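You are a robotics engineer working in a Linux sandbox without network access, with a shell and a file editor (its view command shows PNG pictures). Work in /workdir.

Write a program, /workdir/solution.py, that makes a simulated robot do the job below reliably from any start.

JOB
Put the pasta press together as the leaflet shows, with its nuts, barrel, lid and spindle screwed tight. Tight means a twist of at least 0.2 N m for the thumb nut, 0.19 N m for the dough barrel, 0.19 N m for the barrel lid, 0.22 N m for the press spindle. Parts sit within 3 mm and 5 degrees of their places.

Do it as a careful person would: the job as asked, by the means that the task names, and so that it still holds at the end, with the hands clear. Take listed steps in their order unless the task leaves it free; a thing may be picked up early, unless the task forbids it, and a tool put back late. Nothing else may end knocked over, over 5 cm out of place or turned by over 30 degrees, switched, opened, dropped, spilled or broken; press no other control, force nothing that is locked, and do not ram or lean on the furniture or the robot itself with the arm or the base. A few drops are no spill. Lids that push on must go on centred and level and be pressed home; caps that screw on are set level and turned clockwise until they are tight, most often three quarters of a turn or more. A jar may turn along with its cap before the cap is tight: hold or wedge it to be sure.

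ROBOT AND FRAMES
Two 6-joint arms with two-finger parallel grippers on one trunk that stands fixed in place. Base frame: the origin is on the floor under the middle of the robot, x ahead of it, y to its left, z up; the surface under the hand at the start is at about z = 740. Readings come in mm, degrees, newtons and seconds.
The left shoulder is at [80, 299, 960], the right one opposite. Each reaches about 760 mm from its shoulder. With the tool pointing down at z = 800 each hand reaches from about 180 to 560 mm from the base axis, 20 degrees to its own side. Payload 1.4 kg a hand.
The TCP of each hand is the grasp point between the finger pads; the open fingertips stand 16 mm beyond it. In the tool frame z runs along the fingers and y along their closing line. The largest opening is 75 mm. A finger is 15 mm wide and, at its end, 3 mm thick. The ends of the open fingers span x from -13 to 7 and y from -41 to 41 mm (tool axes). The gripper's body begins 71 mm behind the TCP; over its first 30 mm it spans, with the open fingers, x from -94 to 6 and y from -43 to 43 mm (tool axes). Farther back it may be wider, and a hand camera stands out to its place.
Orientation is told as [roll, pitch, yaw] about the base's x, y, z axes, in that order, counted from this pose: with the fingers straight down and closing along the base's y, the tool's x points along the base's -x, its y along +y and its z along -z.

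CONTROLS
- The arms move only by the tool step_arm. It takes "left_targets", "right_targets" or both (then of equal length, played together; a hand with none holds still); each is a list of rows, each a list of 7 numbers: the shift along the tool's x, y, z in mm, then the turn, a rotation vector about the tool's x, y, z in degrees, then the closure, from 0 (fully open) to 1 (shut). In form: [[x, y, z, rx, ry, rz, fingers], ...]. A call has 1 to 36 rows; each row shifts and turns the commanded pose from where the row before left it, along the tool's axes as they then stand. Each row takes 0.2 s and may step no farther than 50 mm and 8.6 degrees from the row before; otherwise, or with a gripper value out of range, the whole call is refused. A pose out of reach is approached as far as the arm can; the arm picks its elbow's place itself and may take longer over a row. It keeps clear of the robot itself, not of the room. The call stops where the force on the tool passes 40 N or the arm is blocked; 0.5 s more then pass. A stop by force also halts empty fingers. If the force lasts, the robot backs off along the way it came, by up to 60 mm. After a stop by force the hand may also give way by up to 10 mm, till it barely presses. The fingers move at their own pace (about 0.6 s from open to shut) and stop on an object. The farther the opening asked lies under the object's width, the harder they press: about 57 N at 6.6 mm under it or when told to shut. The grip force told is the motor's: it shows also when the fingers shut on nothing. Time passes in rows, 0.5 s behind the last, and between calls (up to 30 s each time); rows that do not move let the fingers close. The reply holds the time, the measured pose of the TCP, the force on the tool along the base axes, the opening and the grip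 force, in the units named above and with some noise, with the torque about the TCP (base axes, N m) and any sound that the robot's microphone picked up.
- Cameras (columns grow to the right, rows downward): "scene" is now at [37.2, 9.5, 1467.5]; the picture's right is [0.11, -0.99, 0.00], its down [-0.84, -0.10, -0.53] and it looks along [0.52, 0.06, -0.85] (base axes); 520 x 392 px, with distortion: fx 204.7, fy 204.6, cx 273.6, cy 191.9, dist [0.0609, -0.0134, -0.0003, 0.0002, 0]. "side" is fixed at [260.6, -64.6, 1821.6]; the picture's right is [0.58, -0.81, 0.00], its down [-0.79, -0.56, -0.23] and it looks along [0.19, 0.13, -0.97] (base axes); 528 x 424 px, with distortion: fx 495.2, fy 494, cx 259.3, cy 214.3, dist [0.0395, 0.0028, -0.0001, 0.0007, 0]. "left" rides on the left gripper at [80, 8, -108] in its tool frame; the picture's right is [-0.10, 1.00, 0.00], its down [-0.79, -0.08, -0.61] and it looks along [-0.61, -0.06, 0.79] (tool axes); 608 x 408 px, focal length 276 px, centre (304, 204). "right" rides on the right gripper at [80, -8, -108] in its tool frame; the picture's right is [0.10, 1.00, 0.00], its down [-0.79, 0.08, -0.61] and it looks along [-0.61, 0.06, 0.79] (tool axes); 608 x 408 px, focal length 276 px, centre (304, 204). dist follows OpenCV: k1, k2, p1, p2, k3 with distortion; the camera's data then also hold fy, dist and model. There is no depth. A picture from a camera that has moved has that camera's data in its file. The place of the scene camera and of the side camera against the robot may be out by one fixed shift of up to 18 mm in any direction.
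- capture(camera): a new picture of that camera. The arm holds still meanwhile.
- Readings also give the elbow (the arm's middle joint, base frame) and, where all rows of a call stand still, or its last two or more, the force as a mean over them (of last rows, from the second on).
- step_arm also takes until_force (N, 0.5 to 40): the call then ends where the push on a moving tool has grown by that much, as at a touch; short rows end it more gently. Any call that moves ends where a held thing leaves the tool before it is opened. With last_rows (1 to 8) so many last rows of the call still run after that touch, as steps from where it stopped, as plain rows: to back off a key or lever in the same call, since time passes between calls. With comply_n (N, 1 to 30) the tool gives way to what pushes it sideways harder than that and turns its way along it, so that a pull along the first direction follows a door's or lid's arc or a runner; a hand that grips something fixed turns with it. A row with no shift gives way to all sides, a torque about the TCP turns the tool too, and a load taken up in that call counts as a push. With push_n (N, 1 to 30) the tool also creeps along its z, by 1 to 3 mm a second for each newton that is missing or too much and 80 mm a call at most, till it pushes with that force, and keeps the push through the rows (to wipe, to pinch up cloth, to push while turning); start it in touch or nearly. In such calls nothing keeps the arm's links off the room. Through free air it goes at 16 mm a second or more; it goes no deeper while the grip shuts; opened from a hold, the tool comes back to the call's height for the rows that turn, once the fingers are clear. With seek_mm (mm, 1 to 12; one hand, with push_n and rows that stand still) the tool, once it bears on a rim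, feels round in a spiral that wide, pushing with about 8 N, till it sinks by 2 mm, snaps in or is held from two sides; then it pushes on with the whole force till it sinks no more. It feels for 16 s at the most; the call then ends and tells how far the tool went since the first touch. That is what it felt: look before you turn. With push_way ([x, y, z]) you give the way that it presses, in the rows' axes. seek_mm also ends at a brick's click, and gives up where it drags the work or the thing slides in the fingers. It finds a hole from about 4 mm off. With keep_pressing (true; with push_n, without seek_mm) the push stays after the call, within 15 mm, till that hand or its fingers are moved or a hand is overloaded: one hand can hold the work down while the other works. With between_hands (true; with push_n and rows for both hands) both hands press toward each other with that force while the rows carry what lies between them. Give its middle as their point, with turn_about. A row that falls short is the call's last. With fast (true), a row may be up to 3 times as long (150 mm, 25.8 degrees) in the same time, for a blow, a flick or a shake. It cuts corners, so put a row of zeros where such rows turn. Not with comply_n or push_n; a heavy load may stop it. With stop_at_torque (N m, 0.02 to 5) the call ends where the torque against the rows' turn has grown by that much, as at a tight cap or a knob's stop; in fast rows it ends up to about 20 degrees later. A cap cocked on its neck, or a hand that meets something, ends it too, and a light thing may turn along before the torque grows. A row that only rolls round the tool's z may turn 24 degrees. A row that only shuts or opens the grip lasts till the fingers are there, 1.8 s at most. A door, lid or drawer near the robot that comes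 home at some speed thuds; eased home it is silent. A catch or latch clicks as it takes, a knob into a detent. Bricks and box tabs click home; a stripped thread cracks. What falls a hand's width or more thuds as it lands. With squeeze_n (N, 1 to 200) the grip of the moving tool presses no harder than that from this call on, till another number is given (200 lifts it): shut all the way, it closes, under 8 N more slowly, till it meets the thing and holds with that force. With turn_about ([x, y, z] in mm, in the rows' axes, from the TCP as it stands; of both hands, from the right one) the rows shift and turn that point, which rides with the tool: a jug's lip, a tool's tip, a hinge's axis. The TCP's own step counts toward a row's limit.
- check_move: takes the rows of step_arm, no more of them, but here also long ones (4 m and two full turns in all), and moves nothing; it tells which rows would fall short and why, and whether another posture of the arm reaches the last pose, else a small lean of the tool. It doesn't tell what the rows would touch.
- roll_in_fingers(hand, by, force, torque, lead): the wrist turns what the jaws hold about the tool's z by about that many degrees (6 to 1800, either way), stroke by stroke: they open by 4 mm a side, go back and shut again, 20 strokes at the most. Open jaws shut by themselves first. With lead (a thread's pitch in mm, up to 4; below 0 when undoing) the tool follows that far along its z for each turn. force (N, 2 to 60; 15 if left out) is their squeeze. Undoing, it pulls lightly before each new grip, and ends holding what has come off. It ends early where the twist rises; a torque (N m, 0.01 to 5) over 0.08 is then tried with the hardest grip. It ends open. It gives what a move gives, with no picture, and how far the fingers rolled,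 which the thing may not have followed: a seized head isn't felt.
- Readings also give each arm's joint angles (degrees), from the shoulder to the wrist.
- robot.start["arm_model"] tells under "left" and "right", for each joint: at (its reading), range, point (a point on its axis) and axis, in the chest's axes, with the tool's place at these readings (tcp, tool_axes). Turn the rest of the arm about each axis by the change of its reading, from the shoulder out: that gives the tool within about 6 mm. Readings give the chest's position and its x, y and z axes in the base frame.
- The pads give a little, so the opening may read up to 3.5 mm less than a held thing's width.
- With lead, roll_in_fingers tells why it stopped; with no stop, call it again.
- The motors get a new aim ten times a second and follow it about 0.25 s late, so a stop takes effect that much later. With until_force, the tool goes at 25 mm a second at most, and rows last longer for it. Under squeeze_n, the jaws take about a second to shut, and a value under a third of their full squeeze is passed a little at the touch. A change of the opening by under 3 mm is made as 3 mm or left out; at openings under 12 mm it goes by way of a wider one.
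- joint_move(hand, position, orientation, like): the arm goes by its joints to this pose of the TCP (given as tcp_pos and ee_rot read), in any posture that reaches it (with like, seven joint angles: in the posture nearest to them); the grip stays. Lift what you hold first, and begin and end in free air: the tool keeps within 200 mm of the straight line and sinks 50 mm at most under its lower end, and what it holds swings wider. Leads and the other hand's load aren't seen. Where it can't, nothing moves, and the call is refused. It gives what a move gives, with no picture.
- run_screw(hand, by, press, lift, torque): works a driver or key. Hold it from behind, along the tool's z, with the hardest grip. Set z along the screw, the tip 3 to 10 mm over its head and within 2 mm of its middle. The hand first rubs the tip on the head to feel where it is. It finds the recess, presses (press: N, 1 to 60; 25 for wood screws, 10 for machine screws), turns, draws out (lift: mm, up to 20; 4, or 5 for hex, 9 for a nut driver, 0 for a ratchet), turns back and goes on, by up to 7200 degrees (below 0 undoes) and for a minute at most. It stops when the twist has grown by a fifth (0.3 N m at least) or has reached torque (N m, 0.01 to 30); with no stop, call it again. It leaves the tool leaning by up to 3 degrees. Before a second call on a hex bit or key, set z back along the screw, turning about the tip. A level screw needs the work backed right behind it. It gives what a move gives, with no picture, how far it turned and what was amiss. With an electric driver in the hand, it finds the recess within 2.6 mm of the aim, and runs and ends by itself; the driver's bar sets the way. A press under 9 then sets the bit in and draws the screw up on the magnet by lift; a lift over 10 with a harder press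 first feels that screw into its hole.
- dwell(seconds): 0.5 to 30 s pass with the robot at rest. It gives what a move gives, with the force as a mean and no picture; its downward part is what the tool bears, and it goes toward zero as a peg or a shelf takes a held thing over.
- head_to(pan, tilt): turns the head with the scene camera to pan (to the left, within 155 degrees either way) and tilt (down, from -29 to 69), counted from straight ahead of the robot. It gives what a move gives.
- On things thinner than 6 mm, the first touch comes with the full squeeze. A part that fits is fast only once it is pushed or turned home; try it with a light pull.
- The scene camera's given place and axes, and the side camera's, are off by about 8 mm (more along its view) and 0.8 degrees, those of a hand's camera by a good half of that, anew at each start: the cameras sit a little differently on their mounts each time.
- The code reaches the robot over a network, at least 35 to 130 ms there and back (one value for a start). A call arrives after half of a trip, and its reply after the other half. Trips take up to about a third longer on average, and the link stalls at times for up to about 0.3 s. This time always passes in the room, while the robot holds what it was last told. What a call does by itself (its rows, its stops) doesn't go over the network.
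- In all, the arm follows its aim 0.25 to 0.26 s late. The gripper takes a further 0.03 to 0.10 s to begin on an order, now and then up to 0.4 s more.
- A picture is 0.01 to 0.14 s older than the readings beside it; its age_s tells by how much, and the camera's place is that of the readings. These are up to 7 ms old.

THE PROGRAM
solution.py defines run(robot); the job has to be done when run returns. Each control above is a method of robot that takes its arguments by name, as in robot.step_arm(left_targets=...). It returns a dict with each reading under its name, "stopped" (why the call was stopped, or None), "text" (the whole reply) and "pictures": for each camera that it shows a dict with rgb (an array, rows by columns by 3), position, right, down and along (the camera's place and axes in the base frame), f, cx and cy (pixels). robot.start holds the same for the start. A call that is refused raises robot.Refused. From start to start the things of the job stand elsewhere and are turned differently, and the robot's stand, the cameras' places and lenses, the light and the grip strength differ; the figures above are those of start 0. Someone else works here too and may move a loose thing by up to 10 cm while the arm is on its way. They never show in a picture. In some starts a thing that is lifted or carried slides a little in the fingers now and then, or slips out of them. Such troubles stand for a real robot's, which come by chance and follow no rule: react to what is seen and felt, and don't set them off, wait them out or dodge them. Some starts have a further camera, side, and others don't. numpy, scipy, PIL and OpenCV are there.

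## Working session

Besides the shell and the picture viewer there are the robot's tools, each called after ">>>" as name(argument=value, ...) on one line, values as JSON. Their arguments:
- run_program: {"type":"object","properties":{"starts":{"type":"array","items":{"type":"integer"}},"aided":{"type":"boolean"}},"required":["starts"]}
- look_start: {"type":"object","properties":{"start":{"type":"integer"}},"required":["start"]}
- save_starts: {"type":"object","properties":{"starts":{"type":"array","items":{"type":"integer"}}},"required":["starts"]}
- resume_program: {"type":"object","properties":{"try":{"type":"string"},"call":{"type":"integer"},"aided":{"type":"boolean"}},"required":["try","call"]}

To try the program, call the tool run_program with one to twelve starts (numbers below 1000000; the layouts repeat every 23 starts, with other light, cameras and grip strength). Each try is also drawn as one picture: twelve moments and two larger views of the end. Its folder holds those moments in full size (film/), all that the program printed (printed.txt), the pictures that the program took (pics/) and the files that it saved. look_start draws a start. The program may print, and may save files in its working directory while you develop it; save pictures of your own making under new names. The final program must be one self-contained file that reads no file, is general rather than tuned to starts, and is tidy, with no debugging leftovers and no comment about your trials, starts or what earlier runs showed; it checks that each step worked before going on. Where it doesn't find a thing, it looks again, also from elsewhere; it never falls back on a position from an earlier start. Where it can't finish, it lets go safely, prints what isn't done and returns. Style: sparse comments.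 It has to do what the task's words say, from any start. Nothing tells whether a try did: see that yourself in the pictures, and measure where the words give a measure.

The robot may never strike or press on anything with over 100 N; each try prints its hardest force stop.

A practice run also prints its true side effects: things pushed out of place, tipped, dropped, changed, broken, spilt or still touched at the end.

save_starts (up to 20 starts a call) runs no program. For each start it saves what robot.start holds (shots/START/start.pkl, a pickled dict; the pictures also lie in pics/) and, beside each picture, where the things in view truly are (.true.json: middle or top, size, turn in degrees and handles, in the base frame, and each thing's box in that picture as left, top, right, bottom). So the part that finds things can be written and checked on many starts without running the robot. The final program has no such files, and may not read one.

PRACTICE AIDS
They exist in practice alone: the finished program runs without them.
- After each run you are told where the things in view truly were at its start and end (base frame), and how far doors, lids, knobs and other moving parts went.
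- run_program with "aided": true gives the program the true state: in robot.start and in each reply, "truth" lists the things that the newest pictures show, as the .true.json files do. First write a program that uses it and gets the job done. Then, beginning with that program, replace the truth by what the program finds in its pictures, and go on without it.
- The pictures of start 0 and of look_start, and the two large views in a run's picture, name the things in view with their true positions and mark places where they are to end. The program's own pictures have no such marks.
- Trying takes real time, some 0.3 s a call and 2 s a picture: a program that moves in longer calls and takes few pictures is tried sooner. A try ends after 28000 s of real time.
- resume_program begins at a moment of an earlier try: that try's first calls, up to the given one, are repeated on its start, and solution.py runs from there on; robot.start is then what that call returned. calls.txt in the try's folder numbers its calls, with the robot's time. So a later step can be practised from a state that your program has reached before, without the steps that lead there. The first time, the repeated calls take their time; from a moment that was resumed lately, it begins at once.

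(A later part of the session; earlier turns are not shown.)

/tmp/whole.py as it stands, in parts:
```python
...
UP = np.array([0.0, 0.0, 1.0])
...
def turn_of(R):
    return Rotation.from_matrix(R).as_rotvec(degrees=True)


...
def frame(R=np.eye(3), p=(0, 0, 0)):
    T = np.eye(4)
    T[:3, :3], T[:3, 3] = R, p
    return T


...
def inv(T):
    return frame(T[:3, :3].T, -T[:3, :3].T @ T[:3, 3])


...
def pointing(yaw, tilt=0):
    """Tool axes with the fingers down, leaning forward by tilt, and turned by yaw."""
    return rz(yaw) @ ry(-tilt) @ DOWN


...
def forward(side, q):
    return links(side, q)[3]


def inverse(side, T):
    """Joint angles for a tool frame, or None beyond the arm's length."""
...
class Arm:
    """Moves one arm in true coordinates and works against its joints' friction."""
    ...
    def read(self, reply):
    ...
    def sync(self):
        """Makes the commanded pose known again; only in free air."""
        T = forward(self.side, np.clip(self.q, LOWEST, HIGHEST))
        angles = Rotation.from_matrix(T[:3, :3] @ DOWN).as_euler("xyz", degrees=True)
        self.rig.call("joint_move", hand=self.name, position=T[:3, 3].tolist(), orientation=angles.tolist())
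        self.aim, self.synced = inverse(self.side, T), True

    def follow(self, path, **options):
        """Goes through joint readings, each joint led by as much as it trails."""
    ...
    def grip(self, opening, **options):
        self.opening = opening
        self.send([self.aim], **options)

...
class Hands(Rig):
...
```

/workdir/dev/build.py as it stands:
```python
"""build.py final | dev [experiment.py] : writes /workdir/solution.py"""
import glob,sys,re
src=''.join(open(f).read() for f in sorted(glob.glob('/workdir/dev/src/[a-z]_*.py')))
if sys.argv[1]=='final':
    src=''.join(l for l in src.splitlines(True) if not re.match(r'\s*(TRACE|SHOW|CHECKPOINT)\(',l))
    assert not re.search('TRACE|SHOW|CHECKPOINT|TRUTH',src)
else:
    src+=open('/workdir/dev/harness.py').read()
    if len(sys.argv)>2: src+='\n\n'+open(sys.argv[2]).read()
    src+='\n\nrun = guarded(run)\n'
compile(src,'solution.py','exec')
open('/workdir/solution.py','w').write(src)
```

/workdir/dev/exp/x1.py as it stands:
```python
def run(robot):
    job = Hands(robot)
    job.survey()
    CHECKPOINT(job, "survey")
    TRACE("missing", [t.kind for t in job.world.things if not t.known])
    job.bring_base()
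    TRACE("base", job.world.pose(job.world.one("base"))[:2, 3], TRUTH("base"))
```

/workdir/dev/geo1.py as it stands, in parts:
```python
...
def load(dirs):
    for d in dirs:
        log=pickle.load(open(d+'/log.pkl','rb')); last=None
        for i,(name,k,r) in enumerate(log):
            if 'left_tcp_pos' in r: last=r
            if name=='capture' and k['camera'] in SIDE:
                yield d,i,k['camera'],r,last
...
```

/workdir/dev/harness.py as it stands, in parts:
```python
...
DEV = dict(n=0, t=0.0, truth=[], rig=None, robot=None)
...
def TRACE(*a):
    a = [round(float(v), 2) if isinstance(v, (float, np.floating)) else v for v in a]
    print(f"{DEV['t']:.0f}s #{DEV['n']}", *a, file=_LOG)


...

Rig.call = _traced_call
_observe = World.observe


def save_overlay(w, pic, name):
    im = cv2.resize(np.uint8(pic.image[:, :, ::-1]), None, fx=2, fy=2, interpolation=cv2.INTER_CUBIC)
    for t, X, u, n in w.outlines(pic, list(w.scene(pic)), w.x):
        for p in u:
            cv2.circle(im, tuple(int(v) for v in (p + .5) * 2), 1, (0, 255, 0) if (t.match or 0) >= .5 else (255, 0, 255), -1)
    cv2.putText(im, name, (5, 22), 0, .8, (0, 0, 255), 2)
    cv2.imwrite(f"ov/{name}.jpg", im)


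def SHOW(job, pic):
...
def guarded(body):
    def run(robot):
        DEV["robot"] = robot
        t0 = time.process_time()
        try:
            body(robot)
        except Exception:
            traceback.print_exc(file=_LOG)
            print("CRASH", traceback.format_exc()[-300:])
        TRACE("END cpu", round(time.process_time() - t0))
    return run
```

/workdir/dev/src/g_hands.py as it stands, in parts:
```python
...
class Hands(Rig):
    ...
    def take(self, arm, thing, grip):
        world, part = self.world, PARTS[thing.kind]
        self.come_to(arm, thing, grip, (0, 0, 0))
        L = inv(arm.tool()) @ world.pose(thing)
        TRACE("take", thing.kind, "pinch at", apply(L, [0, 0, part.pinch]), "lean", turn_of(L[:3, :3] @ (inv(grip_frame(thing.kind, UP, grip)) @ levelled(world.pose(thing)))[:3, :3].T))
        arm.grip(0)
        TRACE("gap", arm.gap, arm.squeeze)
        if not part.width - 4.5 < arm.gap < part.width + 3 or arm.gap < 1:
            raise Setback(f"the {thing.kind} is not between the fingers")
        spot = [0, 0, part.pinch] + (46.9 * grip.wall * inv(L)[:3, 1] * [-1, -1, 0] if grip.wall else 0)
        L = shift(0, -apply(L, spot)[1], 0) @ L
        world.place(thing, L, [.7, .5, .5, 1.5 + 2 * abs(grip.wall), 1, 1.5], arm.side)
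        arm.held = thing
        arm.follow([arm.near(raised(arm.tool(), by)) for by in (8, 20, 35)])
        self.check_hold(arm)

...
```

```bash
cd /workdir/dev; cat exp/e3.py exp/e4.py exp/e6.py | cut -c1-200; cat ../runs/009_start0/out.txt | head -60 | cut -c1-170
```

```text
def dith(g,h,p,R):
    q=ik(h,p,R); path=[fk(h,q+2.6*(1-i/6)*(-1)**i*np.array([.4,1,-1,1,.6,1])) for i in range(6)]+[(p,R)]
    g.path(h,path,step=50)
def travel(g,h,p,R,zs=900):
    p0,Ra=g.cmd[h]
    def up(p,R):
        for dz in np.arange(max(0,zs-p[2]),-1,-10):
            for back in (0,20,40,60,80):
                az=np.arctan2(p[1]-300*SIDE[h],p[0]-60)
                c=p+[-back*np.cos(az),-back*np.sin(az),dz]
                if ok(ik(h,c,R)): return c
        return p
    a=up(p0,Ra); b=up(p,R); qa=ik(h,a,Ra); qb=ik(h,b,R)
    g.path(h,[(a,Ra)]+[fk(h,qa+(qb-qa)*t) for t in np.linspace(0,1,5)[1:]]+[(p,R)])
def run(robot):
    g=Rig(robot); T=robot.start['truth']
    seen=set()
    for h in SIDE:
        s=SIDE[h]
        for t in T:
            c=np.array(t['centre']); top=t['foot_top_z'][1]
            if (c[1]>0)!=(s>0) or 'cone' in t['name']: continue
            if t['name'] in seen: continue
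            az=np.degrees(np.arctan2(c[1]-s*300,c[0]-60))
            n=0
            for tilts in ((0,10,20),(38,45)):
              for tilt in tilts:
                R=Rz(az)@Ry(-tilt)@R0
                back=60 if 'base' in t['name'] else 25
                p=np.array([c[0],c[1],top])-R[:,2]*back
                if 'base' in t['name']: p=p-Rz(az)@[30,0,20]
                if tilt>30: p[2]=max(p[2],815)
                if ok(ik(h,p,R)):
                    travel(g,h,p,R); r=g.cap(h); r['of']=t['name']; n+=1; break
            if n==2: seen.add(t['name'])
        travel(g,h,np.array([300,s*450,980.]),rot_of([0,0,s*20]))
    g.save()
import sys
DEL=np.array([.45,1.4,1.25,1.5,.85,1.6]); BIAS=np.array([0,.35,0,.15,0,0])
def jrows(g,h,cs,**k): return g.path(h,[fk(h,c) for c in cs],step=50,**k)
def meas(g,h): return ik(h,*g.pose(h))
def err(g,h,qt): return g.pose(h)[0]-fk(h,qt)[0]
def ffmove(g,h,qt,n=4):
    q0=meas(g,h); s=np.sign(qt-q0)*(abs(qt-q0)>.08)
    jrows(g,h,[q0+(qt-q0)*t+s*DEL-BIAS for t in np.linspace(0,1,n+1)[1:]]); return s
def run(robot):
    sys.stdout=open('out.txt','w')
    g=Rig(robot); rng=np.random.default_rng(3)
    for h in SIDE:
        s_=SIDE[h]; az=-s_*48
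        g.go(h,[320,s_*40,930],Rz(az)@R0)
        for trial in range(8 if h=='left' else 4):
            qt=ik(h,np.array([320,s_*20,890])+rng.uniform(-25,25,3),Rz(az+rng.uniform(-60,60))@R0)
            m='ABCD'[trial%4]; s=ffmove(g,h,qt); E=[err(g,h,qt)]; Q=[meas(g,h)-qt]
            off=np.zeros(6)
            for it in range(4):
                q=meas(g,h); c=ik(h,*g.cmd[h]); e=qt-q
                if m=='A':
                    s2=np.sign(e)*(abs(e)>.06); c2=np.where(s2==0,c,np.where(s2==s,c+e,qt+s2*DEL-BIAS)); s=np.where(s2==0,s,s2); jrows(g,h,[c2])
                elif m=='B':
                    s=np.where(s==0,1,s); c2=c+e; jrows(g,h,[c2-s*(2*DEL+.8),c2-s*(2*DEL+.8),c2-s*.6,c2-s*.2,c2])
                elif m=='C':
                    if it: off+=e
                    c2=qt-BIAS+off; jrows(g,h,[c2+DEL*a*np.array([1,1,-1,1,1,1]) for a in (1.6,-1.45,1.3,-1.15,1,-.85,.7,0)])
                else:
                    p,R=fk(h,q); J=np.array([(fk(h,q+np.eye(6)[i]*.1)[0]-p)*10 for i in (3,4)]).T
                    d=np.linalg.lstsq(J[:2],(fk(h,qt)[0]-p)[:2],rcond=None)[0]; e=np.r_[0,0,0,d,0]
                    s2=np.sign(e)*(abs(e)>.04); c2=np.where(s2==0,c,np.where(s2==s,c+e,q+e+s2*DEL*.85-BIAS)); s=np.where(s2==0,s,s2); c2[[0,1,2,5]]=(q-BIAS)[[0,1,2,5]]; jrows(g,h,[c2])
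                E.append(err(g,h,qt)); Q.append(meas(g,h)-qt)
            print(h[0],m,' '.join(str(e.round(1)) for e in E)); print('      ',' '.join(str(e.round(1)) for e in Q[:3]))
        g.go(h,[300,s_*400,950],R0)
    # touch the table
    h='left'; T=robot.start['truth']
    spot=max(([x,y] for x in range(280,420,10) for y in range(100,380,10)),key=lambda c:min(np.hypot(t['centre'][0]-c[0],t['centre'][1]-c[1])-t['size'][0]/2 for t in T))
    g.g[h]=.9; g.go(h,[*spot,900],R0); g.go(h,[*spot,785],R0); g.show(h,'above')
    def probe():
        p,R=g.pose(h); before=p.copy()
        g.call('step_arm',**{h+'_targets':[[0,0,-10,0,0,0,.9]]*3}); g.cmd[h]=(p-R[:,2]*30,R); g.show(h,'  up30 from measured')
        q=ik(h,*g.cmd[h]); jrows(g,h,[q+DEL*a*np.array([1,1,-1,1,1,1]) for a in (1.6,-1.45,1.3,-1.15,1,-.85,.7,0)]); g.show(h,'  dithered')
        q=meas(g,h); g.cmd[h]=fk(h,q-BIAS); g.go(h,[*spot,785],R0); g.show(h,'above')
    for i in range(12):
        g.go(h,[*spot,780-5*i],R0); g.show(h,f'plain {780-5*i}')
    g.go(h,[*spot,785],R0); g.show(h,'above')
    r=g.go(h,[*spot,725],R0,step=3,until_force=6); g.show(h,'until6'); print(r['text'].split('time')[0],g.pose(h)[0]); probe()
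    r=g.call('step_arm',**{h+'_targets':[[0,0,0,0,0,0,.9]]*15},push_n=8); g.show(h,'push8'); print(r['text'].split('time')[0],g.pose(h)[0]); probe()
    g.g[h]=0; g.go(h,[*spot,900],R0)
    # lift the base by a rod
    b=[t for t in T if 'base' in t['name']][0]; c=np.array(b['centre'][:2])
    rods=[c+66*np.array([np.cos(a),np.sin(a)]) for a in np.radians(b['yaw']+90+120*np.arange(3))]
    rod=min(rods,key=lambda r:np.hypot(*(r-[60,300]))); az=np.degrees(np.arctan2(rod[1]-300,rod[0]-60)); R=Rz(az)@Ry(-20)@R0
    g.g[h]=.4; g.go(h,[*rod,880]-R[:,2]*0,R); ffmove(g,h,ik(h,[*rod,860],R)); ffmove(g,h,ik(h,[*rod,815],R)); g.show(h,'at rod'); g.cap(h)
    def tb(): print('   base',[t for t in g.cap(h)['truth'] if 'base' in t['name']], g.r[h+'_finger_gap'],g.r[h+'_gripper_force'],g.pose(h)[0])
    g.g[h]=1; g.go(h,*g.cmd[h]); g.go(h,*g.cmd[h]); g.show(h,'grip'); tb()
    for i in range(4):
        g.go(h,g.cmd[h][0]+[0,0,15],g.cmd[h][1]); g.call('dwell',seconds=1); g.show(h,'lift'); tb()
    g.go(h,g.cmd[h][0]+[-20,0,-60],g.cmd[h][1],step=10); g.show(h,'down'); tb()
    g.go(h,g.cmd[h][0]+[-70,0,0],g.cmd[h][1],step=10); g.show(h,'drag'); tb()
    g.g[h]=.4; g.go(h,*g.cmd[h]); g.go(h,g.cmd[h][0]+[-30,20,100],g.cmd[h][1]); tb()
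    g.save(); sys.stdout.flush()
import sys
def run(robot):
    sys.stdout=open('out.txt','w')
    g=Rig(robot); out={}
    for h in SIDE:
        s=SIDE[h]; p=np.array([330,s*60,900.]); R=Rz(-s*40)@R0
        g.call('joint_move',hand=h,position=list(p+[0,0,30]),orientation=list(rpy_of(R))); g.cmd[h]=(p+[0,0,30],R)
        q0=ik(h,p,R); rec=[]; sg=np.array([.35,1,-1,1,1,1])
        def to(cs):
            g.path(h,[fk(h,c) for c in cs],step=50); rec.append((cs[-1]-q0,ik(h,*g.pose(h))-q0))
        to([q0-3*sg])
        for a in list(np.arange(-1.5,3.01,.15))+list(np.arange(1.5,-3.01,-.15)): to([q0+a*sg])
        out[h,'creep']=rec; rec=[]
        # pulses on top of a centred command
        for a in (1.4,1.7,2,2.3,2.6,3,3.5):
            for d in (1,1,-1,-1):
                q=ik(h,*g.pose(h)); to([q]); to([q+d*a*sg,q])
        out[h,'pulse']=rec
        p=np.array([230,s*500,1000.]); R=Rz(s*45)@R0
        g.call('joint_move',hand=h,position=list(p),orientation=list(rpy_of(R))); g.cmd[h]=(p,R)
    pickle.dump(out,open('rec.pkl','wb'))
```

```bash
cd /workdir/dev; cat > sub.py <<'EOF'
def sub(f,a,b):
    f=f if f.startswith('/') else '/workdir/dev/'+f
    s=open(f).read(); assert s.count(a)==1,(f,s.count(a),a); open(f,'w').write(s.replace(a,b))
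EOF
python - <<'EOF'
from sub import sub
sub('src/g_hands.py','''        spot = [0, 0, part.pinch] + (46.9 * grip.wall * inv(L)[:3, 1] * [-1, -1, 0] if grip.wall else 0)
''','''        spot = part.pinch * UP - 46.9 * grip.wall * inv(L)[:3, 1] * [1, 1, 0]
''')
sub('harness.py','''Rig.call = _traced_call
''','''Rig.call = _traced_call
_send, SENDS = Arm.send, []


def _logged_send(self, aims, **options):
    before, aim = self.q, self.aim
    out = _send(self, aims, **options)
    SENDS.append((sys._getframe(1).f_code.co_name, self.side, DEV["n"], before, aim, np.array(aims), self.q, self.held and self.held.kind, self.force, self.moment))
    return out


Arm.send = _logged_send
''')
sub('harness.py','''        TRACE("END cpu"''','''        pickle.dump(SENDS, open("sends.pkl", "wb"))
        TRACE("END cpu"''')
sub('harness.py','traceback.format_exc()[-300:]','traceback.format_exc()[-150:]')
EOF
python build.py dev exp/x1.py && echo built
```

```text
built
```

>>> run_program(starts=[0,3,21], aided=true)

```text
start 0: the program ran to its end; ended at 191 s after 143 calls; force stops 0; side effects: none; picture: runs/011_start0/film.png
truly, at the start (base frame, mm): pasta press base middle [519.0, 35.0, 787.0], turned 95.0 degrees; pasta dish middle [489.0, 215.0, 753.0], turned -42.0 degrees; three-armed plate middle [621.0, -182.0, 749.0], turned -90.0 degrees; wooden leg middle [403.0, -51.0, 770.0], turned -82.0 degrees; wooden leg middle [661.0, 99.0, 770.0], turned 109.0 degrees; wooden leg middle [477.0, -94.0, 770.0], turned -2.0 degrees; pasta die middle [377.0, 368.0, 749.0], turned 38.0 degrees; dough piston middle [640.0, 167.0, 761.0], turned -167.0 degrees; dough barrel middle [324.0, 207.0, 778.0], turned -172.0 degrees; barrel lid middle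 [516.0, 426.0, 751.0], turned -76.0 degrees; press spindle middle [410.0, -117.0, 767.0], turned -87.0 degrees; thumb nut middle [321.0, -63.0, 747.0], turned 126.0 degrees; thumb nut middle [273.0, -3.0, 747.0], turned -128.0 degrees; thumb nut middle [414.0, -239.0, 747.0], turned -38.0 degrees; spindle holder middle [525.0, -315.0, 755.0], turned -90.0 degrees; small reamer cone middle [565.0, -495.0, 760.0], turned -90.0 degrees
truly, at the end (base frame, mm): pasta press base middle [363.0, 5.0, 787.0], turned 151.0 degrees; pasta dish middle [489.0, 215.0, 753.0], turned -42.0 degrees; three-armed plate middle [621.0, -182.0, 749.0], turned -90.0 degrees; wooden leg middle [409.0, 461.0, 770.0], turned -13.0 degrees; wooden leg middle [661.0, 99.0, 770.0], turned 109.0 degrees; wooden leg middle [477.0, -94.0, 770.0], turned -2.0 degrees; pasta die middle [377.0, 368.0, 749.0], turned 38.0 degrees; dough piston middle [640.0, 167.0, 761.0], turned -167.0 degrees; dough barrel middle [324.0, 207.0, 778.0], turned -172.0 degrees; barrel lid middle [516.0, 426.0, 751.0], turned -76.0 degrees; press spindle middle [410.0, -117.0, 767.0], turned -87.0 degrees; thumb nut middle [471.0, 342.0, 747.0], turned -174.0 degrees; thumb nut middle [381.0, 282.0, 747.0], turned -77.0 degrees; thumb nut middle [414.0, -239.0, 747.0], turned -38.0 degrees; spindle holder middle [525.0, -315.0, 755.0], turned -90.0 degrees; fine juice sieve middle [500.0, -635.0, 753.0], turned -90.0 degrees
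CRASH   File "solution.py", line 1199, in sight
    raise Setback(f"the {thing.kind} is not where it was")
<run_path>.Setback: the base is not where it was

start 3: the program ran to its end; ended at 91 s after 47 calls; force stops 0; side effects: none; picture: runs/011_start3/film.png
truly, at the start (base frame, mm): pasta press base middle [638.0, -174.0, 787.0], turned 175.0 degrees; pasta dish middle [377.0, -145.0, 753.0], turned 109.0 degrees; three-armed plate middle [693.0, -384.0, 749.0], turned -97.0 degrees; wooden leg middle [486.0, -146.0, 770.0], turned 9.0 degrees; wooden leg middle [524.0, -600.0, 770.0], turned 126.0 degrees; wooden leg middle [512.0, -291.0, 770.0], turned 137.0 degrees; pasta die middle [511.0, 127.0, 749.0], turned -72.0 degrees; dough piston middle [534.0, -14.0, 761.0], turned -88.0 degrees; dough barrel middle [445.0, 38.0, 778.0], turned -27.0 degrees; barrel lid middle [598.0, 85.0, 751.0], turned 168.0 degrees; press spindle middle [341.0, -405.0, 767.0], turned 49.0 degrees; thumb nut middle [529.0, -351.0, 747.0], turned -166.0 degrees; thumb nut middle [477.0, -203.0, 747.0], turned 161.0 degrees; thumb nut middle [502.0, -479.0, 747.0], turned 25.0 degrees; spindle holder middle [575.0, -515.0, 755.0], turned -90.0 degrees
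truly, at the end (base frame, mm): pasta press base middle [638.0, -174.0, 787.0], turned 175.0 degrees; pasta dish middle [420.0, -118.0, 753.0], turned 107.0 degrees; three-armed plate middle [693.0, -384.0, 749.0], turned -97.0 degrees; wooden leg middle [486.0, -146.0, 770.0], turned 9.0 degrees; wooden leg middle [524.0, -600.0, 770.0], turned 126.0 degrees; wooden leg middle [512.0, -291.0, 770.0], turned 137.0 degrees; pasta die middle [511.0, 127.0, 749.0], turned -72.0 degrees; dough piston middle [534.0, -14.0, 761.0], turned -88.0 degrees; dough barrel middle [445.0, 38.0, 778.0], turned -27.0 degrees; barrel lid middle [598.0, 85.0, 751.0], turned 168.0 degrees; press spindle middle [341.0, -405.0, 767.0], turned 49.0 degrees; thumb nut middle [529.0, -351.0, 747.0], turned -166.0 degrees; thumb nut middle [477.0, -203.0, 747.0], turned 161.0 degrees; thumb nut middle [502.0, -479.0, 747.0], turned 25.0 degrees; spindle holder middle [575.0, -515.0, 755.0], turned -90.0 degrees
CRASH   File "solution.py", line 1199, in sight
    raise Setback(f"the {thing.kind} is not where it was")
<run_path>.Setback: the dish is not where it was

start 21: the program ran to its end; ended at 227 s after 173 calls; force stops 1, the hardest at 40 N; side effects: none; picture: runs/011_start21/film.png
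truly, at the start (base frame, mm): pasta press base middle [678.0, -1.0, 787.0], turned 91.0 degrees; pasta dish middle [363.0, -96.0, 753.0], turned 61.0 degrees; three-armed plate middle [645.0, -237.0, 749.0], turned 172.0 degrees; wooden leg middle [502.0, -291.0, 770.0], turned -52.0 degrees; wooden leg middle [541.0, 94.0, 770.0], turned 172.0 degrees; wooden leg middle [493.0, -410.0, 770.0], turned 35.0 degrees; pasta die middle [481.0, 124.0, 749.0], turned -117.0 degrees; dough piston middle [471.0, -29.0, 761.0], turned 176.0 degrees; dough barrel middle [405.0, 214.0, 778.0], turned 0.0 degrees; barrel lid middle [688.0, 242.0, 751.0], turned 26.0 degrees; press spindle middle [515.0, -174.0, 767.0], turned 173.0 degrees; thumb nut middle [614.0, 127.0, 747.0], turned -89.0 degrees; thumb nut middle [524.0, -225.0, 747.0], turned -57.0 degrees; thumb nut middle [709.0, -418.0, 747.0], turned 146.0 degrees; spindle holder middle [575.0, -365.0, 755.0], turned -90.0 degrees; small reamer cone middle [615.0, -545.0, 760.0], turned -90.0 degrees
truly, at the end (base frame, mm): pasta press base middle [322.0, -30.0, 787.0], turned 109.0 degrees; pasta dish middle [384.0, -250.0, 753.0], turned 36.0 degrees; three-armed plate middle [645.0, -237.0, 749.0], turned 172.0 degrees; wooden leg middle [502.0, -291.0, 770.0], turned -52.0 degrees; wooden leg middle [541.0, 94.0, 770.0], turned 172.0 degrees; wooden leg middle [493.0, -410.0, 770.0], turned 35.0 degrees; pasta die middle [481.0, 124.0, 749.0], turned -117.0 degrees; dough piston middle [399.0, -383.0, 761.0], turned 128.0 degrees; dough barrel middle [405.0, 214.0, 778.0], turned 0.0 degrees; barrel lid middle [688.0, 242.0, 751.0], turned 26.0 degrees; press spindle middle [515.0, -174.0, 767.0], turned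 173.0 degrees; thumb nut middle [614.0, 127.0, 747.0], turned -89.0 degrees; thumb nut middle [524.0, -225.0, 747.0], turned -57.0 degrees; thumb nut middle [709.0, -418.0, 747.0], turned 146.0 degrees; spindle holder middle [575.0, -365.0, 755.0], turned -90.0 degrees; fine juice sieve middle [550.0, -685.0, 753.0], turned -90.0 degrees
CRASH   File "solution.py", line 1199, in sight
    raise Setback(f"the {thing.kind} is not where it was")
<run_path>.Setback: the base is not where it was
```

```bash
cd /workdir; head -8 runs/011_start3/out.txt | cut -c1-170; grep -v -e settle -e "  " runs/011_start0/out.txt | tail -8 | cut -c1-170;  grep -e haul -e "base now" -e STOP -e SOUND runs/011_start0/out.txt runs/011_start21/out.txt -h | cut -c1-190; grep -e look runs/011_start21/out.txt | tail -3
```

```text
55s #44 CHECKPOINT survey
55s #44 missing []
55s #44 site [270. -40.] ['dish', 'leg', 'nut', 'piston']
55s #44 aside dish 0.04 left Grip(yaw=-78.9748316965021, tilt=10, wall=1) Grip(yaw=-46.28558764683277, tilt=10, wall=1) [365. 175.]
91s #47 look base:0.90 dish:0.04 leg:0.75 leg:0.90 plate:0.74 nut:0.55 nut:0.78
Traceback (most recent call last):
  File "solution.py", line 1463, in run
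    body(robot)
159s #112 look base:0.88 leg:0.86 plate:0.81 nut:0.80 piston:0.58 spindle:0.63
161s #114 look base:0.82 leg:0.94 plate:0.81 nut:0.78 spindle:0.78
168s #122 look base:0.82 leg:0.99 plate:0.89 nut:0.76 spindle:0.88
191s #142 base now 0.01 [397.45 -47.47] 82.7
191s #143 look base:0.30 leg:1.00 plate:0.81 nut:0.83 spindle:0.78
Traceback (most recent call last):
<run_path>.Setback: the base is not where it was
191s #143 END cpu 26
155s #110 haul 0.11 left Grip(yaw=-46.77616804683076, tilt=10, wall=0) [461.86  29.58 740.38] [215.14 -22.23 740.38]
171s #124 hauling [458.79  29.45 796.12] [ 1.26  1.6  -3.1   0.05  0.19  1.39] [-1.26 -1.6   3.1  -0.05 -0.19 -1.39] [13.4 -5.   1.5]
172s #125 hauling [449.89  28.76 795.97] [ 1.94  0.02  0.08 -4.45 -1.25 -0.11] [-3.19 -1.62  3.02  4.4   1.06 -1.28] [16.7 -1.4  0.4]
173s #126 hauling [416.69  18.1  796.5 ] [ 0.03 -0.52  0.82 -3.31 -2.05 -0.3 ] [-3.23 -1.1   2.2   7.72  3.1  -0.98] [15.2 -1.   0. ]
174s #127 hauling [394.46  12.91 796.92] [-0.35  0.3  -0.86 -0.98 -1.69  1.57] [-2.87 -1.4   3.06  8.69  4.79 -2.55] [17.9 -2.6  0.4]
175s #128 hauling [368.75  12.27 796.9 ] [ 0.01 -0.31  0.18 -0.36 -0.37  0.43] [-2.89 -1.1   2.88  9.06  5.16 -2.97] [18.  -4.5  0.4]
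176s #129 hauling [349.51  10.17 797.21] [ 0.28 -0.43  0.35 -0.14 -0.3  -0.23] [-3.17 -0.66  2.53  9.19  5.47 -2.74] [16.9 -3.4  0.8]
178s #130 hauling [329.98   6.95 797.38] [ 0.24 -0.12 -0.27  0.85 -0.49 -0.31] [-3.41 -0.54  2.8   8.35  5.96 -2.43] [18.6 -3.5 -0.6]
179s #131 hauling [305.52   2.4  797.55] [-0.42 -0.6   0.56  0.68 -0.5  -0.51] [-3.    0.06  2.24  7.66  6.46 -1.93] [13.9 -2.   0.8]
180s #132 hauling [300.78   1.12 797.77] [ 0.93 -0.04 -0.47  0.34 -1.42  1.  ] [-3.93  0.1   2.71  7.32  7.88 -2.93] [17.9 -1.   2.1]
181s #133 hauling [267.6   -6.75 797.7 ] [-0.55 -0.48  0.28  0.79 -0.37 -0.22] [-3.37  0.58  2.43  6.53  8.25 -2.71] [12.7 -1.2  4.1]
182s #134 hauling [264.35  -7.79 797.6 ] [ 1.11  0.13 -0.74  0.54 -1.25  1.8 ] [-4.48  0.45  3.18  6.    9.5  -4.51] [18.9 -1.2  5.2]
183s #135 hauling [264.2   -7.57 796.99] [ 3.86  1.1  -2.32  0.91 -0.95  4.2 ] [-8.35 -0.65  5.5   5.08 10.45 -8.71] [18.5 -1.2  3.6]
184s #136 hauling [264.06  -7.5  796.82] [ 6.74  1.99 -3.78  1.37 -0.45  7.02] [-12.    -2.64   9.28   3.72  10.9  -12.  ] [19.4 -0.7  4.5]
185s #137 hauling [264.06  -7.6  796.82] [ 6.73  2.01 -3.8   1.38 -0.45  7.01] [-12.    -4.65  12.     2.34  11.36 -12.  ] [20.2 -0.5  4.1]
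186s #138 hauling [263.95  -7.5  796.85] [ 6.71  1.83 -3.52  1.08 -0.52  6.9 ] [-12.    -6.48  12.     1.26  11.87 -12.  ] [19.3 -1.6  3.6]
191s #142 base now 0.01 [397.45 -47.47] 82.7
    self.haul(site)
  File "solution.py", line 1326, in haul
123s #84 haul 1.51 right Grip(yaw=38.81253839831902, tilt=40, wall=0) [603.72   1.16 740.01] [204.44 -47.61 740.01]
145s #104 hauling [599.5   -1.1  791.33] [-0.53  2.07 -2.43 -2.97 -0.61  0.34] [ 0.53 -2.07  2.43  2.97  0.61 -0.34] [16.5  7.4 -0.3]
146s #105 hauling [580.61  -7.33 791.41] [-0.86  0.96  0.48 -5.83 -0.35  0.55] [ 1.39 -3.03  1.95  8.8   0.96 -0.88] [17.5  5.9  0.6]
148s #106 hauling [549.39 -12.57 791.52] [-0.35  0.11  0.18 -1.28  0.44  0.61] [ 1.74 -3.14  1.77 10.08  0.52 -1.49] [18.3  6.9 -2.1]
149s #107 hauling [523.   -17.44 791.63] [-0.17 -0.37 -0.08  1.63  0.39  0.07] [ 1.92 -2.76  1.86  8.45  0.13 -1.56] [15.8  6.  -2. ]
150s #108 hauling [505.21 -19.29 792.21] [-0.19 -0.28 -0.37  1.73  0.27 -0.29] [ 2.11 -2.49  2.23  6.72 -0.14 -1.27] [18.   5.2  1. ]
151s #109 hauling [491.55 -19.56 791.76] [-0.29  0.2  -0.3  -0.25  0.35 -0.2 ] [ 2.4  -2.68  2.53  6.97 -0.49 -1.06] [17.6  4.1 -2.4]
152s #110 hauling [465.65 -21.39 791.96] [ 0.16 -0.42  0.22  0.81  0.34  0.06] [ 2.24 -2.26  2.31  6.16 -0.83 -1.12] [16.7  5.1 -1.6]
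154s #111 hauling [449.63 -22.88 791.97] [-0.06 -0.08 -0.1   0.33  0.03 -0.12] [ 2.3  -2.18  2.42  5.83 -0.86 -1.  ] [15.2  3.9 -1.2]
155s #112 hauling [430.07 -24.43 792.23] [ 0.06 -0.14 -0.    0.2   0.08 -0.04] [ 2.24 -2.04  2.42  5.63 -0.94 -0.96] [17.3  4.4  0.2]
156s #113 hauling [410.9  -26.   791.98] [ 0.04 -0.05 -0.    0.05 -0.26 -0.29] [ 2.21 -1.98  2.42  5.58 -0.68 -0.67] [14.   3.4 -0.1]
157s #114 hauling [391.19 -28.46 792.13] [ 0.03 -0.18  0.26 -0.17 -0.32 -0.24] [ 2.18 -1.8   2.16  5.76 -0.36 -0.43] [14.7  4.7 -1. ]
158s #115 hauling [374.46 -30.56 791.95] [-0.03  0.17 -0.33  0.18  0.13  0.19] [ 2.21 -1.97  2.49  5.58 -0.49 -0.62] [15.4  5.1 -1.1]
160s #116 hauling [353.42 -33.69 792.12] [ 0.08 -0.13 -0.02  0.38  0.18  0.3 ] [ 2.13 -1.84  2.51  5.2  -0.66 -0.92] [15.3  4.9 -1.5]
161s #117 hauling [336.25 -36.85 792.27] [-0.28 -0.11  0.33 -0.51 -0.09 -0.15] [ 2.41 -1.73  2.18  5.7  -0.57 -0.77] [14.9  4.2 -1.8]
162s #118 hauling [314.91 -37.93 792.19] [ 0.1  -0.16  0.22 -0.03 -0.01  0.08] [ 2.3  -1.57  1.96  5.73 -0.57 -0.85] [15.   4.1 -1.3]
163s #119 hauling [297.88 -40.13 792.14] [-0.28  0.07 -0.07 -0.04 -0.36 -0.42] [ 2.58 -1.64  2.02  5.77 -0.2  -0.44] [13.9  4.5 -0.2]
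164s #120 hauling [297.5  -39.99 792.11] [-3.15  2.29 -3.16  0.52 -2.2  -2.72] [ 5.73 -3.93  5.18  5.25  2.    2.29] [14.1  4.3 -1.3]
165s #121 hauling [297.4  -39.99 792.11] [-6.31  4.47 -6.02  0.76 -4.19 -5.28] [12.   -8.4  11.2   4.49  6.19  7.57] [13.7  5.4 -1.6]
166s #122 hauling [297.4  -39.99 792.11] [-9.81  6.61 -8.61  0.62 -6.38 -8.16] [ 12.   -12.    12.     3.87  12.    12.  ] [14.   5.3 -1.1]
166s #123 hauling [297.22 -39.99 792.11] [-13.6    8.66 -10.86   0.05  -8.64 -11.25] [ 12.   -12.    12.     3.82  12.    12.  ] [14.1  4.6 -1.4]
167s #124 hauling [297.22 -39.99 792.11] [-17.82  10.61 -12.77  -1.02 -11.17 -14.85] [ 12.   -12.    12.     4.84  12.    12.  ] [13.5  4.  -1.5]
168s #125 hauling [297.12 -39.99 792.11] [-17.81  10.6  -12.76  -1.03 -11.17 -14.84] [ 12.   -12.    12.     5.87  12.    12.  ] [12.8  4.7 -0.8]
169s #126 hauling [296.68 -40.21 792.11] [-17.55  10.56 -12.7   -0.97 -10.6  -14.42] [ 12.   -12.    12.     6.84  12.    12.  ] [12.8  4.5 -1.7]
171s #127 STOPPED step_arm stopped in row 4 (right hand): the force on the tool passed its limit at 40 N (the readings are from after the stop); the commanded pose is now the measured one
173s #130 base now 0.46 [366.17 -61.61] 67.1
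173s #131 haul 0.09 left Grip(yaw=-59.209780639134244, tilt=10, wall=0) [305.33 -36.96 740.09] [206.78 -21.06 740.09]
216s #162 hauling [301.06 -32.09 792.39] [ 1.6   0.22 -0.05 -2.97  0.37  1.79] [-1.6  -0.22  0.05  2.97 -0.37 -1.79] [10.3 -5.6  3.1]
218s #163 hauling [283.62 -33.42 792.05] [ 0.86  0.45 -0.23 -3.82 -2.01 -0.72] [-2.45 -0.66  0.28  6.79  1.64 -1.07] [12.5 -5.   0.3]
219s #164 hauling [255.53 -32.62 792.75] [ 0.04  0.23 -0.05 -3.11 -1.32 -0.52] [-2.49 -0.9   0.34  9.89  2.96 -0.55] [12.7 -6.1 -2.2]
220s #165 hauling [235.6  -28.55 792.97] [ 0.24  0.7  -0.91 -1.69 -0.75  0.94] [-2.73 -1.6   1.25 11.59  3.71 -1.49] [13.9 -6.8 -1.5]
221s #166 hauling [235.6  -28.55 792.97] [ 2.67  2.42 -3.63 -1.07 -0.44  3.32] [-5.41 -4.02  4.88 12.    4.15 -4.8 ] [13.  -6.7 -2.7]
222s #167 hauling [235.5  -28.45 792.97] [ 2.67  2.4  -3.59 -1.09 -0.44  3.31] [-8.07 -6.42  8.47 12.    4.59 -8.11] [12.7 -7.2 -1.6]
222s #168 hauling [235.3  -28.45 793.07] [ 2.64  2.37 -3.57 -1.08 -0.44  3.28] [-10.71  -8.78  12.    12.     5.03 -11.39] [15.3 -9.9 -0.8]
227s #172 base now 0 [ 233.92 -101.41] -14.67
    self.haul(site)
  File "solution.py", line 1326, in haul
190s #137 look base:0.77 dish:0.94 plate:0.85
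207s #153 look base:0.79 dish:0.85
227s #173 look base:0.01 dish:1.00 leg:0.90 plate:0.79 nut:0.74 spindle:0.83
```

View /workdir/runs/011_start21/film.png

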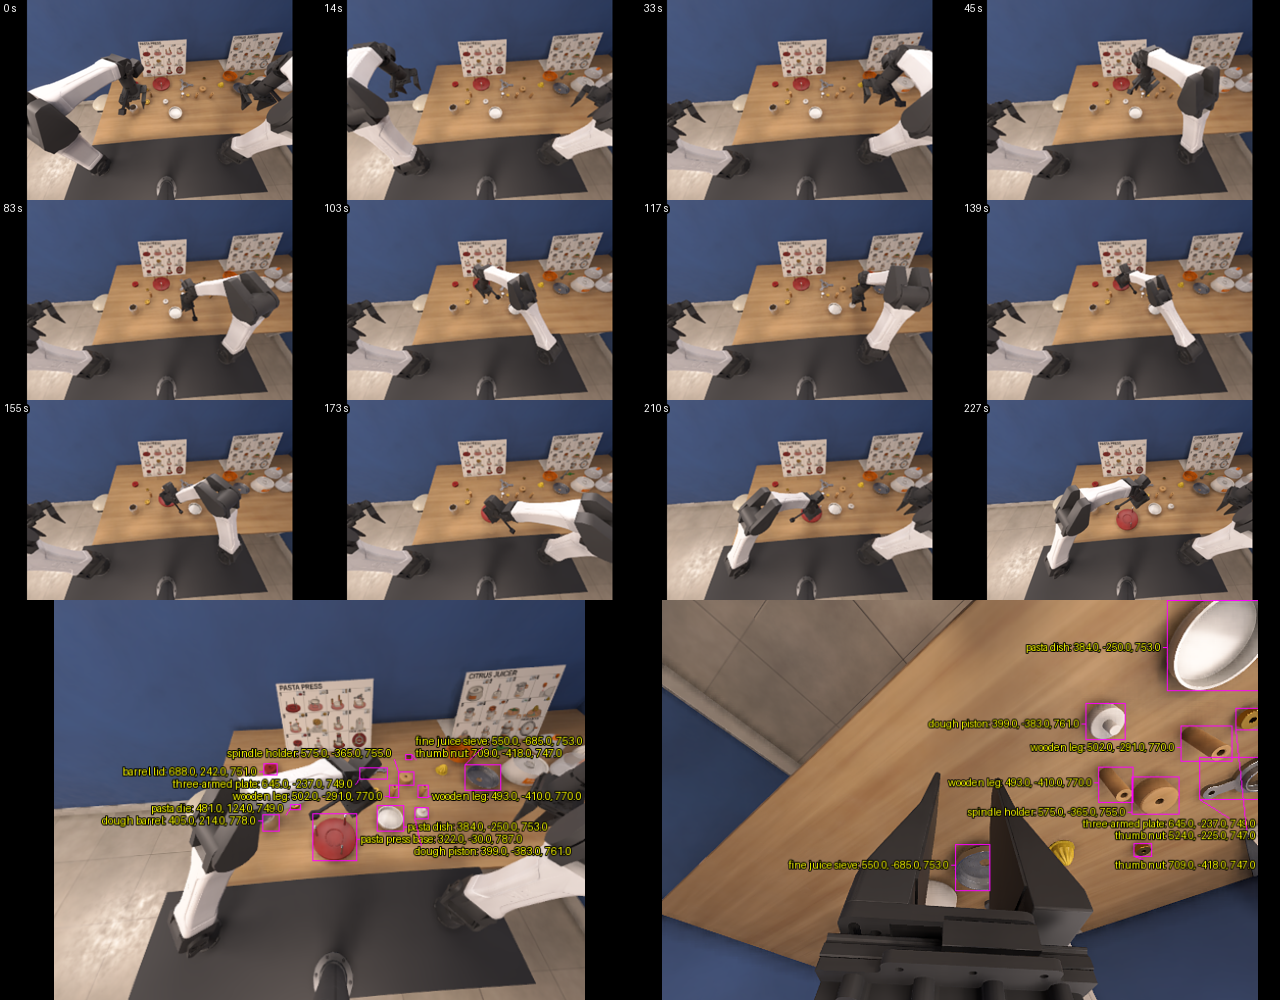

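```bash
cd /workdir/dev; cat > t14.py <<'EOF'
from lib import *
for d,ns in (('011_start0',range(132,142)),('011_start21',list(range(118,123))+list(range(164,172)))):
    for r in pickle.load(open(f'../runs/{d}/sends.pkl','rb')):
        if r[2] in ns: print(d,r[2],r[0],'aim',r[5][-1],'q',r[6],forward(r[1],r[5][-1])[:3,3].round(),forward(r[1],r[6])[:3,3].round())
EOF
python t14.py; sed -n 130,140p ../runs/011_start0/calls.txt; python - <<'EOF'
import pickle
s=pickle.load(open('/workdir/shots/0/start.pkl','rb'))
for h in ('left',):
    for j in s['arm_model'][h]['joints'] if 'joints' in s['arm_model'][h] else []: print(j)
EOF
```

```text
011_start0 132 haul aim [-56.01  34.47 104.35  42.67   4.79 -11.22] q [-52.08  34.37 101.64  35.35  -3.09  -8.29] [224.  17. 795.] [293.   5. 799.]
011_start0 133 haul aim [-59.55  33.1  107.23  41.36   5.75 -14.77] q [-56.18  32.52 104.8   34.83  -2.51 -12.06] [197.  12. 794.] [260.  -2. 799.]
011_start0 134 haul aim [-61.71  32.32 109.05  39.79   5.64 -17.2 ] q [-57.23  31.88 105.87  33.79  -3.87 -12.69] [183.  10. 792.] [257.  -3. 799.]
011_start0 135 haul aim [-65.62  31.11 111.59  38.63   6.39 -21.75] q [-57.28  31.76 106.09  33.54  -4.06 -13.03] [155.   7. 791.] [257.  -3. 799.]
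011_start0 136 haul aim [-72.38  29.11 115.38  37.25   6.84 -28.78] q [-57.29  31.75 106.1   33.54  -4.06 -13.05] [110.   8. 791.] [257.  -3. 799.]
011_start0 137 haul aim [-76.03  27.12 119.16  35.89   7.29 -32.07] q [-57.3   31.77 106.08  33.55  -4.06 -13.05] [ 85.  18. 790.] [257.  -3. 799.]
011_start0 138 haul aim [-76.03  25.11 121.88  34.51   7.75 -32.07] q [-57.32  31.59 106.36  33.25  -4.13 -13.17] [ 82.  25. 792.] [257.  -3. 799.]
011_start0 139 haul aim [-57.32  31.34 106.36  33.25  -4.13 -13.17] q [-50.26  41.81  86.85  41.04   2.01  -6.67] [257.  -4. 800.] [323. -34. 807.]
011_start0 140 grip aim [-57.32  31.34 106.36  33.25  -4.13 -13.17] q [-49.86  41.85  86.72  40.89   0.89  -5.47] [257.  -4. 800.] [329. -30. 807.]
011_start0 141 follow aim [-49.07  31.57  80.64  56.23   2.15  -3.92] q [-41.87  52.75  46.97  68.33   3.49   2.77] [323. -18. 904.] [418. -32. 893.]
011_start21 118 haul aim [ 50.42  15.94 142.53 -14.46   4.89   1.53] q [ 48.11  17.5  140.57 -20.19   5.46   2.39] [289. -44. 788.] [321. -30. 800.]
011_start21 119 haul aim [ 52.91  13.82 145.67 -15.29   6.58   3.53] q [ 50.33  15.46 143.64 -21.06   6.78   3.97] [272. -47. 788.] [303. -33. 799.]
011_start21 120 haul aim [ 56.06  11.51 148.86 -15.83   8.78   6.26] q [ 50.33  15.44 143.68 -21.07   6.78   3.97] [253. -51. 788.] [303. -33. 800.]
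011_start21 121 haul aim [ 62.38   7.03 154.9  -16.59  12.98  11.55] q [ 50.35  15.43 143.69 -21.08   6.79   3.98] [218. -61. 787.] [303. -33. 799.]
011_start21 122 haul aim [ 72.16   0.42 163.5  -17.2   19.36  19.71] q [ 50.35  15.43 143.69 -21.08   6.79   3.98] [173. -82. 785.] [303. -33. 799.]
011_start21 164 haul aim [-62.61  32.42 104.41  37.03   1.67  -2.3 ] q [-60.12  33.32 104.08  27.14  -1.29  -1.76] [217. -18. 802.] [260. -43. 798.]
011_start21 165 haul aim [-64.96  30.34 107.46  39.37   2.67  -4.03] q [-62.22  31.94 106.21  27.79  -1.04  -2.55] [190.  -4. 805.] [240. -39. 798.]
011_start21 166 haul aim [-67.63  27.92 111.09  40.45   3.11  -7.35] q [-62.22  31.94 106.21  27.79  -1.04  -2.55] [164.   9. 808.] [240. -39. 798.]
011_start21 167 haul aim [-70.3   25.5  114.72  40.86   3.55 -10.66] q [-62.23  31.91 106.25  27.77  -1.04  -2.55] [140.  22. 810.] [240. -39. 798.]
011_start21 168 haul aim [-72.97  23.1  118.31  40.86   3.98 -13.97] q [-62.26  31.88 106.27  27.78  -1.05  -2.58] [118.  34. 811.] [239. -39. 798.]
011_start21 169 haul aim [-62.26  31.63 106.27  27.78  -1.05  -2.58] q [-59.87  38.87  94.42  38.1    2.38   2.51] [240. -39. 799.] [255. -46. 797.]
011_start21 170 grip aim [-62.26  31.63 106.27  27.78  -1.05  -2.58] q [-57.44  39.26  92.7   28.66   1.15   4.12] [240. -39. 799.] [301. -77. 804.]
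011_start21 171 follow aim [-56.66  26.93  89.6   43.16   2.43   5.66] q [-52.94  37.75  75.48  41.45   4.08  11.07] [293. -59. 899.] [355. -96. 891.]
130 177.6 s step_arm
131 178.8 s step_arm
132 180.0 s step_arm
133 181.1 s step_arm
134 182.3 s step_arm
135 183.1 s step_arm
136 183.8 s step_arm
137 184.6 s step_arm
138 185.8 s step_arm
139 187.5 s step_arm
140 188.5 s step_arm
```

```bash
cd /workdir/dev; python - <<'EOF'
import pickle
s=pickle.load(open('/workdir/shots/0/start.pkl','rb'))
print(s['arm_model']['left'])
EOF
cat > exp/x2.py <<'EOF'
def run(robot):
    job = Hands(robot)
    arm = job.arms[0]
    arm.sync()
    def probe(label, frames):
        rows, T = [], forward(arm.side, arm.aim)
        for F in frames:
            D, T = inv(T) @ F, F
            rows.append([*map(float, D[:3, 3]), *map(float, turn_of(D[:3, :3])), 0])
        r = robot.check_move(left_targets=rows)
        TRACE(label, {k: v for k, v in r.items() if k not in ("pictures",)})
    arm.follow([inverse(1, frame(pointing(-40, 10), [350, 50, 900]))])
    for z in (790, 860, 950):
        for tilt in (0, 20, 40):
            for y in (0, -80):
                for yaw in (-50, 10, -110):
                    if tilt and yaw != -50 or (y and yaw != -50): continue
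                    probe((z, tilt, y, yaw), [frame(pointing(yaw, tilt), [x, y, z]) for x in range(340, 100, -10)])
    for tilt in (0, 20, 40):
        probe(("radial", tilt), [frame(pointing(0, tilt), [x, 300, 790]) for x in range(440, 100, -10)])
EOF
python build.py dev exp/x2.py
```

```text
{'at': [1.89, 4.88, 0.0, 97.55, 76.88, 91.13, 1.69], 'range': [[-148.0, 173.0], [-88.0, 118.0], [0.0, 0.0], [2.0, 175.0], [-88.0, 88.0], [2.0, 178.0], [-118.0, 118.0]], 'point': [[60.0, 300.0, -40.9], [80.0, 299.3, 0.0], [80.0, 299.3, 0.0], [102.4, 298.6, 263.0], [354.5, 290.2, 268.9], [394.8, 288.9, 195.4], [355.8, 290.9, 159.6]], 'axis': [[0.0, 0.0, -1.0], [0.033, 0.9995, 0.0], [0.0, 0.0, 0.0], [0.033, 0.9995, 0.0], [0.033, 0.9995, 0.0], [0.9994, -0.033, 0.0121], [-0.0127, -0.0194, 0.9997]], 'slides': [False, False, False, False, False, False, False], 'tcp': [313.5, 293.6, 28.1], 'tool_axes': [[-0.9999, 0.0036, -0.0126], [0.0033, 0.9998, 0.0194], [0.0127, 0.0194, -0.9997]]}
```

>>> run_program(starts=[0], aided=true)

```text
start 0: the program ran to its end; ended at 4 s after 29 calls; force stops 0; side effects: none; picture: runs/012_start0/film.png
truly, at the start (base frame, mm): pasta press base middle [519.0, 35.0, 787.0], turned 95.0 degrees; pasta dish middle [489.0, 215.0, 753.0], turned -42.0 degrees; three-armed plate middle [621.0, -182.0, 749.0], turned -90.0 degrees; wooden leg middle [403.0, -51.0, 770.0], turned -82.0 degrees; wooden leg middle [661.0, 99.0, 770.0], turned 109.0 degrees; wooden leg middle [477.0, -94.0, 770.0], turned -2.0 degrees; pasta die middle [377.0, 368.0, 749.0], turned 38.0 degrees; dough piston middle [640.0, 167.0, 761.0], turned -167.0 degrees; dough barrel middle [324.0, 207.0, 778.0], turned -172.0 degrees; barrel lid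 middle [516.0, 426.0, 751.0], turned -76.0 degrees; press spindle middle [410.0, -117.0, 767.0], turned -87.0 degrees; thumb nut middle [321.0, -63.0, 747.0], turned 126.0 degrees; thumb nut middle [273.0, -3.0, 747.0], turned -128.0 degrees; thumb nut middle [414.0, -239.0, 747.0], turned -38.0 degrees; spindle holder middle [525.0, -315.0, 755.0], turned -90.0 degrees; small reamer cone middle [565.0, -495.0, 760.0], turned -90.0 degrees
truly, at the end (base frame, mm): pasta press base middle [519.0, 35.0, 787.0], turned 95.0 degrees; pasta dish middle [489.0, 215.0, 753.0], turned -42.0 degrees; three-armed plate middle [621.0, -182.0, 749.0], turned -90.0 degrees; wooden leg middle [403.0, -51.0, 770.0], turned -82.0 degrees; wooden leg middle [661.0, 99.0, 770.0], turned 109.0 degrees; wooden leg middle [477.0, -94.0, 770.0], turned -2.0 degrees; pasta die middle [377.0, 368.0, 749.0], turned 38.0 degrees; dough piston middle [640.0, 167.0, 761.0], turned -167.0 degrees; dough barrel middle [324.0, 207.0, 778.0], turned -172.0 degrees; barrel lid middle [516.0, 426.0, 751.0], turned -76.0 degrees; press spindle middle [410.0, -117.0, 767.0], turned -87.0 degrees; thumb nut middle [321.0, -63.0, 747.0], turned 126.0 degrees; thumb nut middle [273.0, -3.0, 747.0], turned -128.0 degrees; thumb nut middle [414.0, -239.0, 747.0], turned -38.0 degrees; spindle holder middle [525.0, -315.0, 755.0], turned -90.0 degrees; small reamer cone middle [565.0, -495.0, 760.0], turned -90.0 degrees
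```

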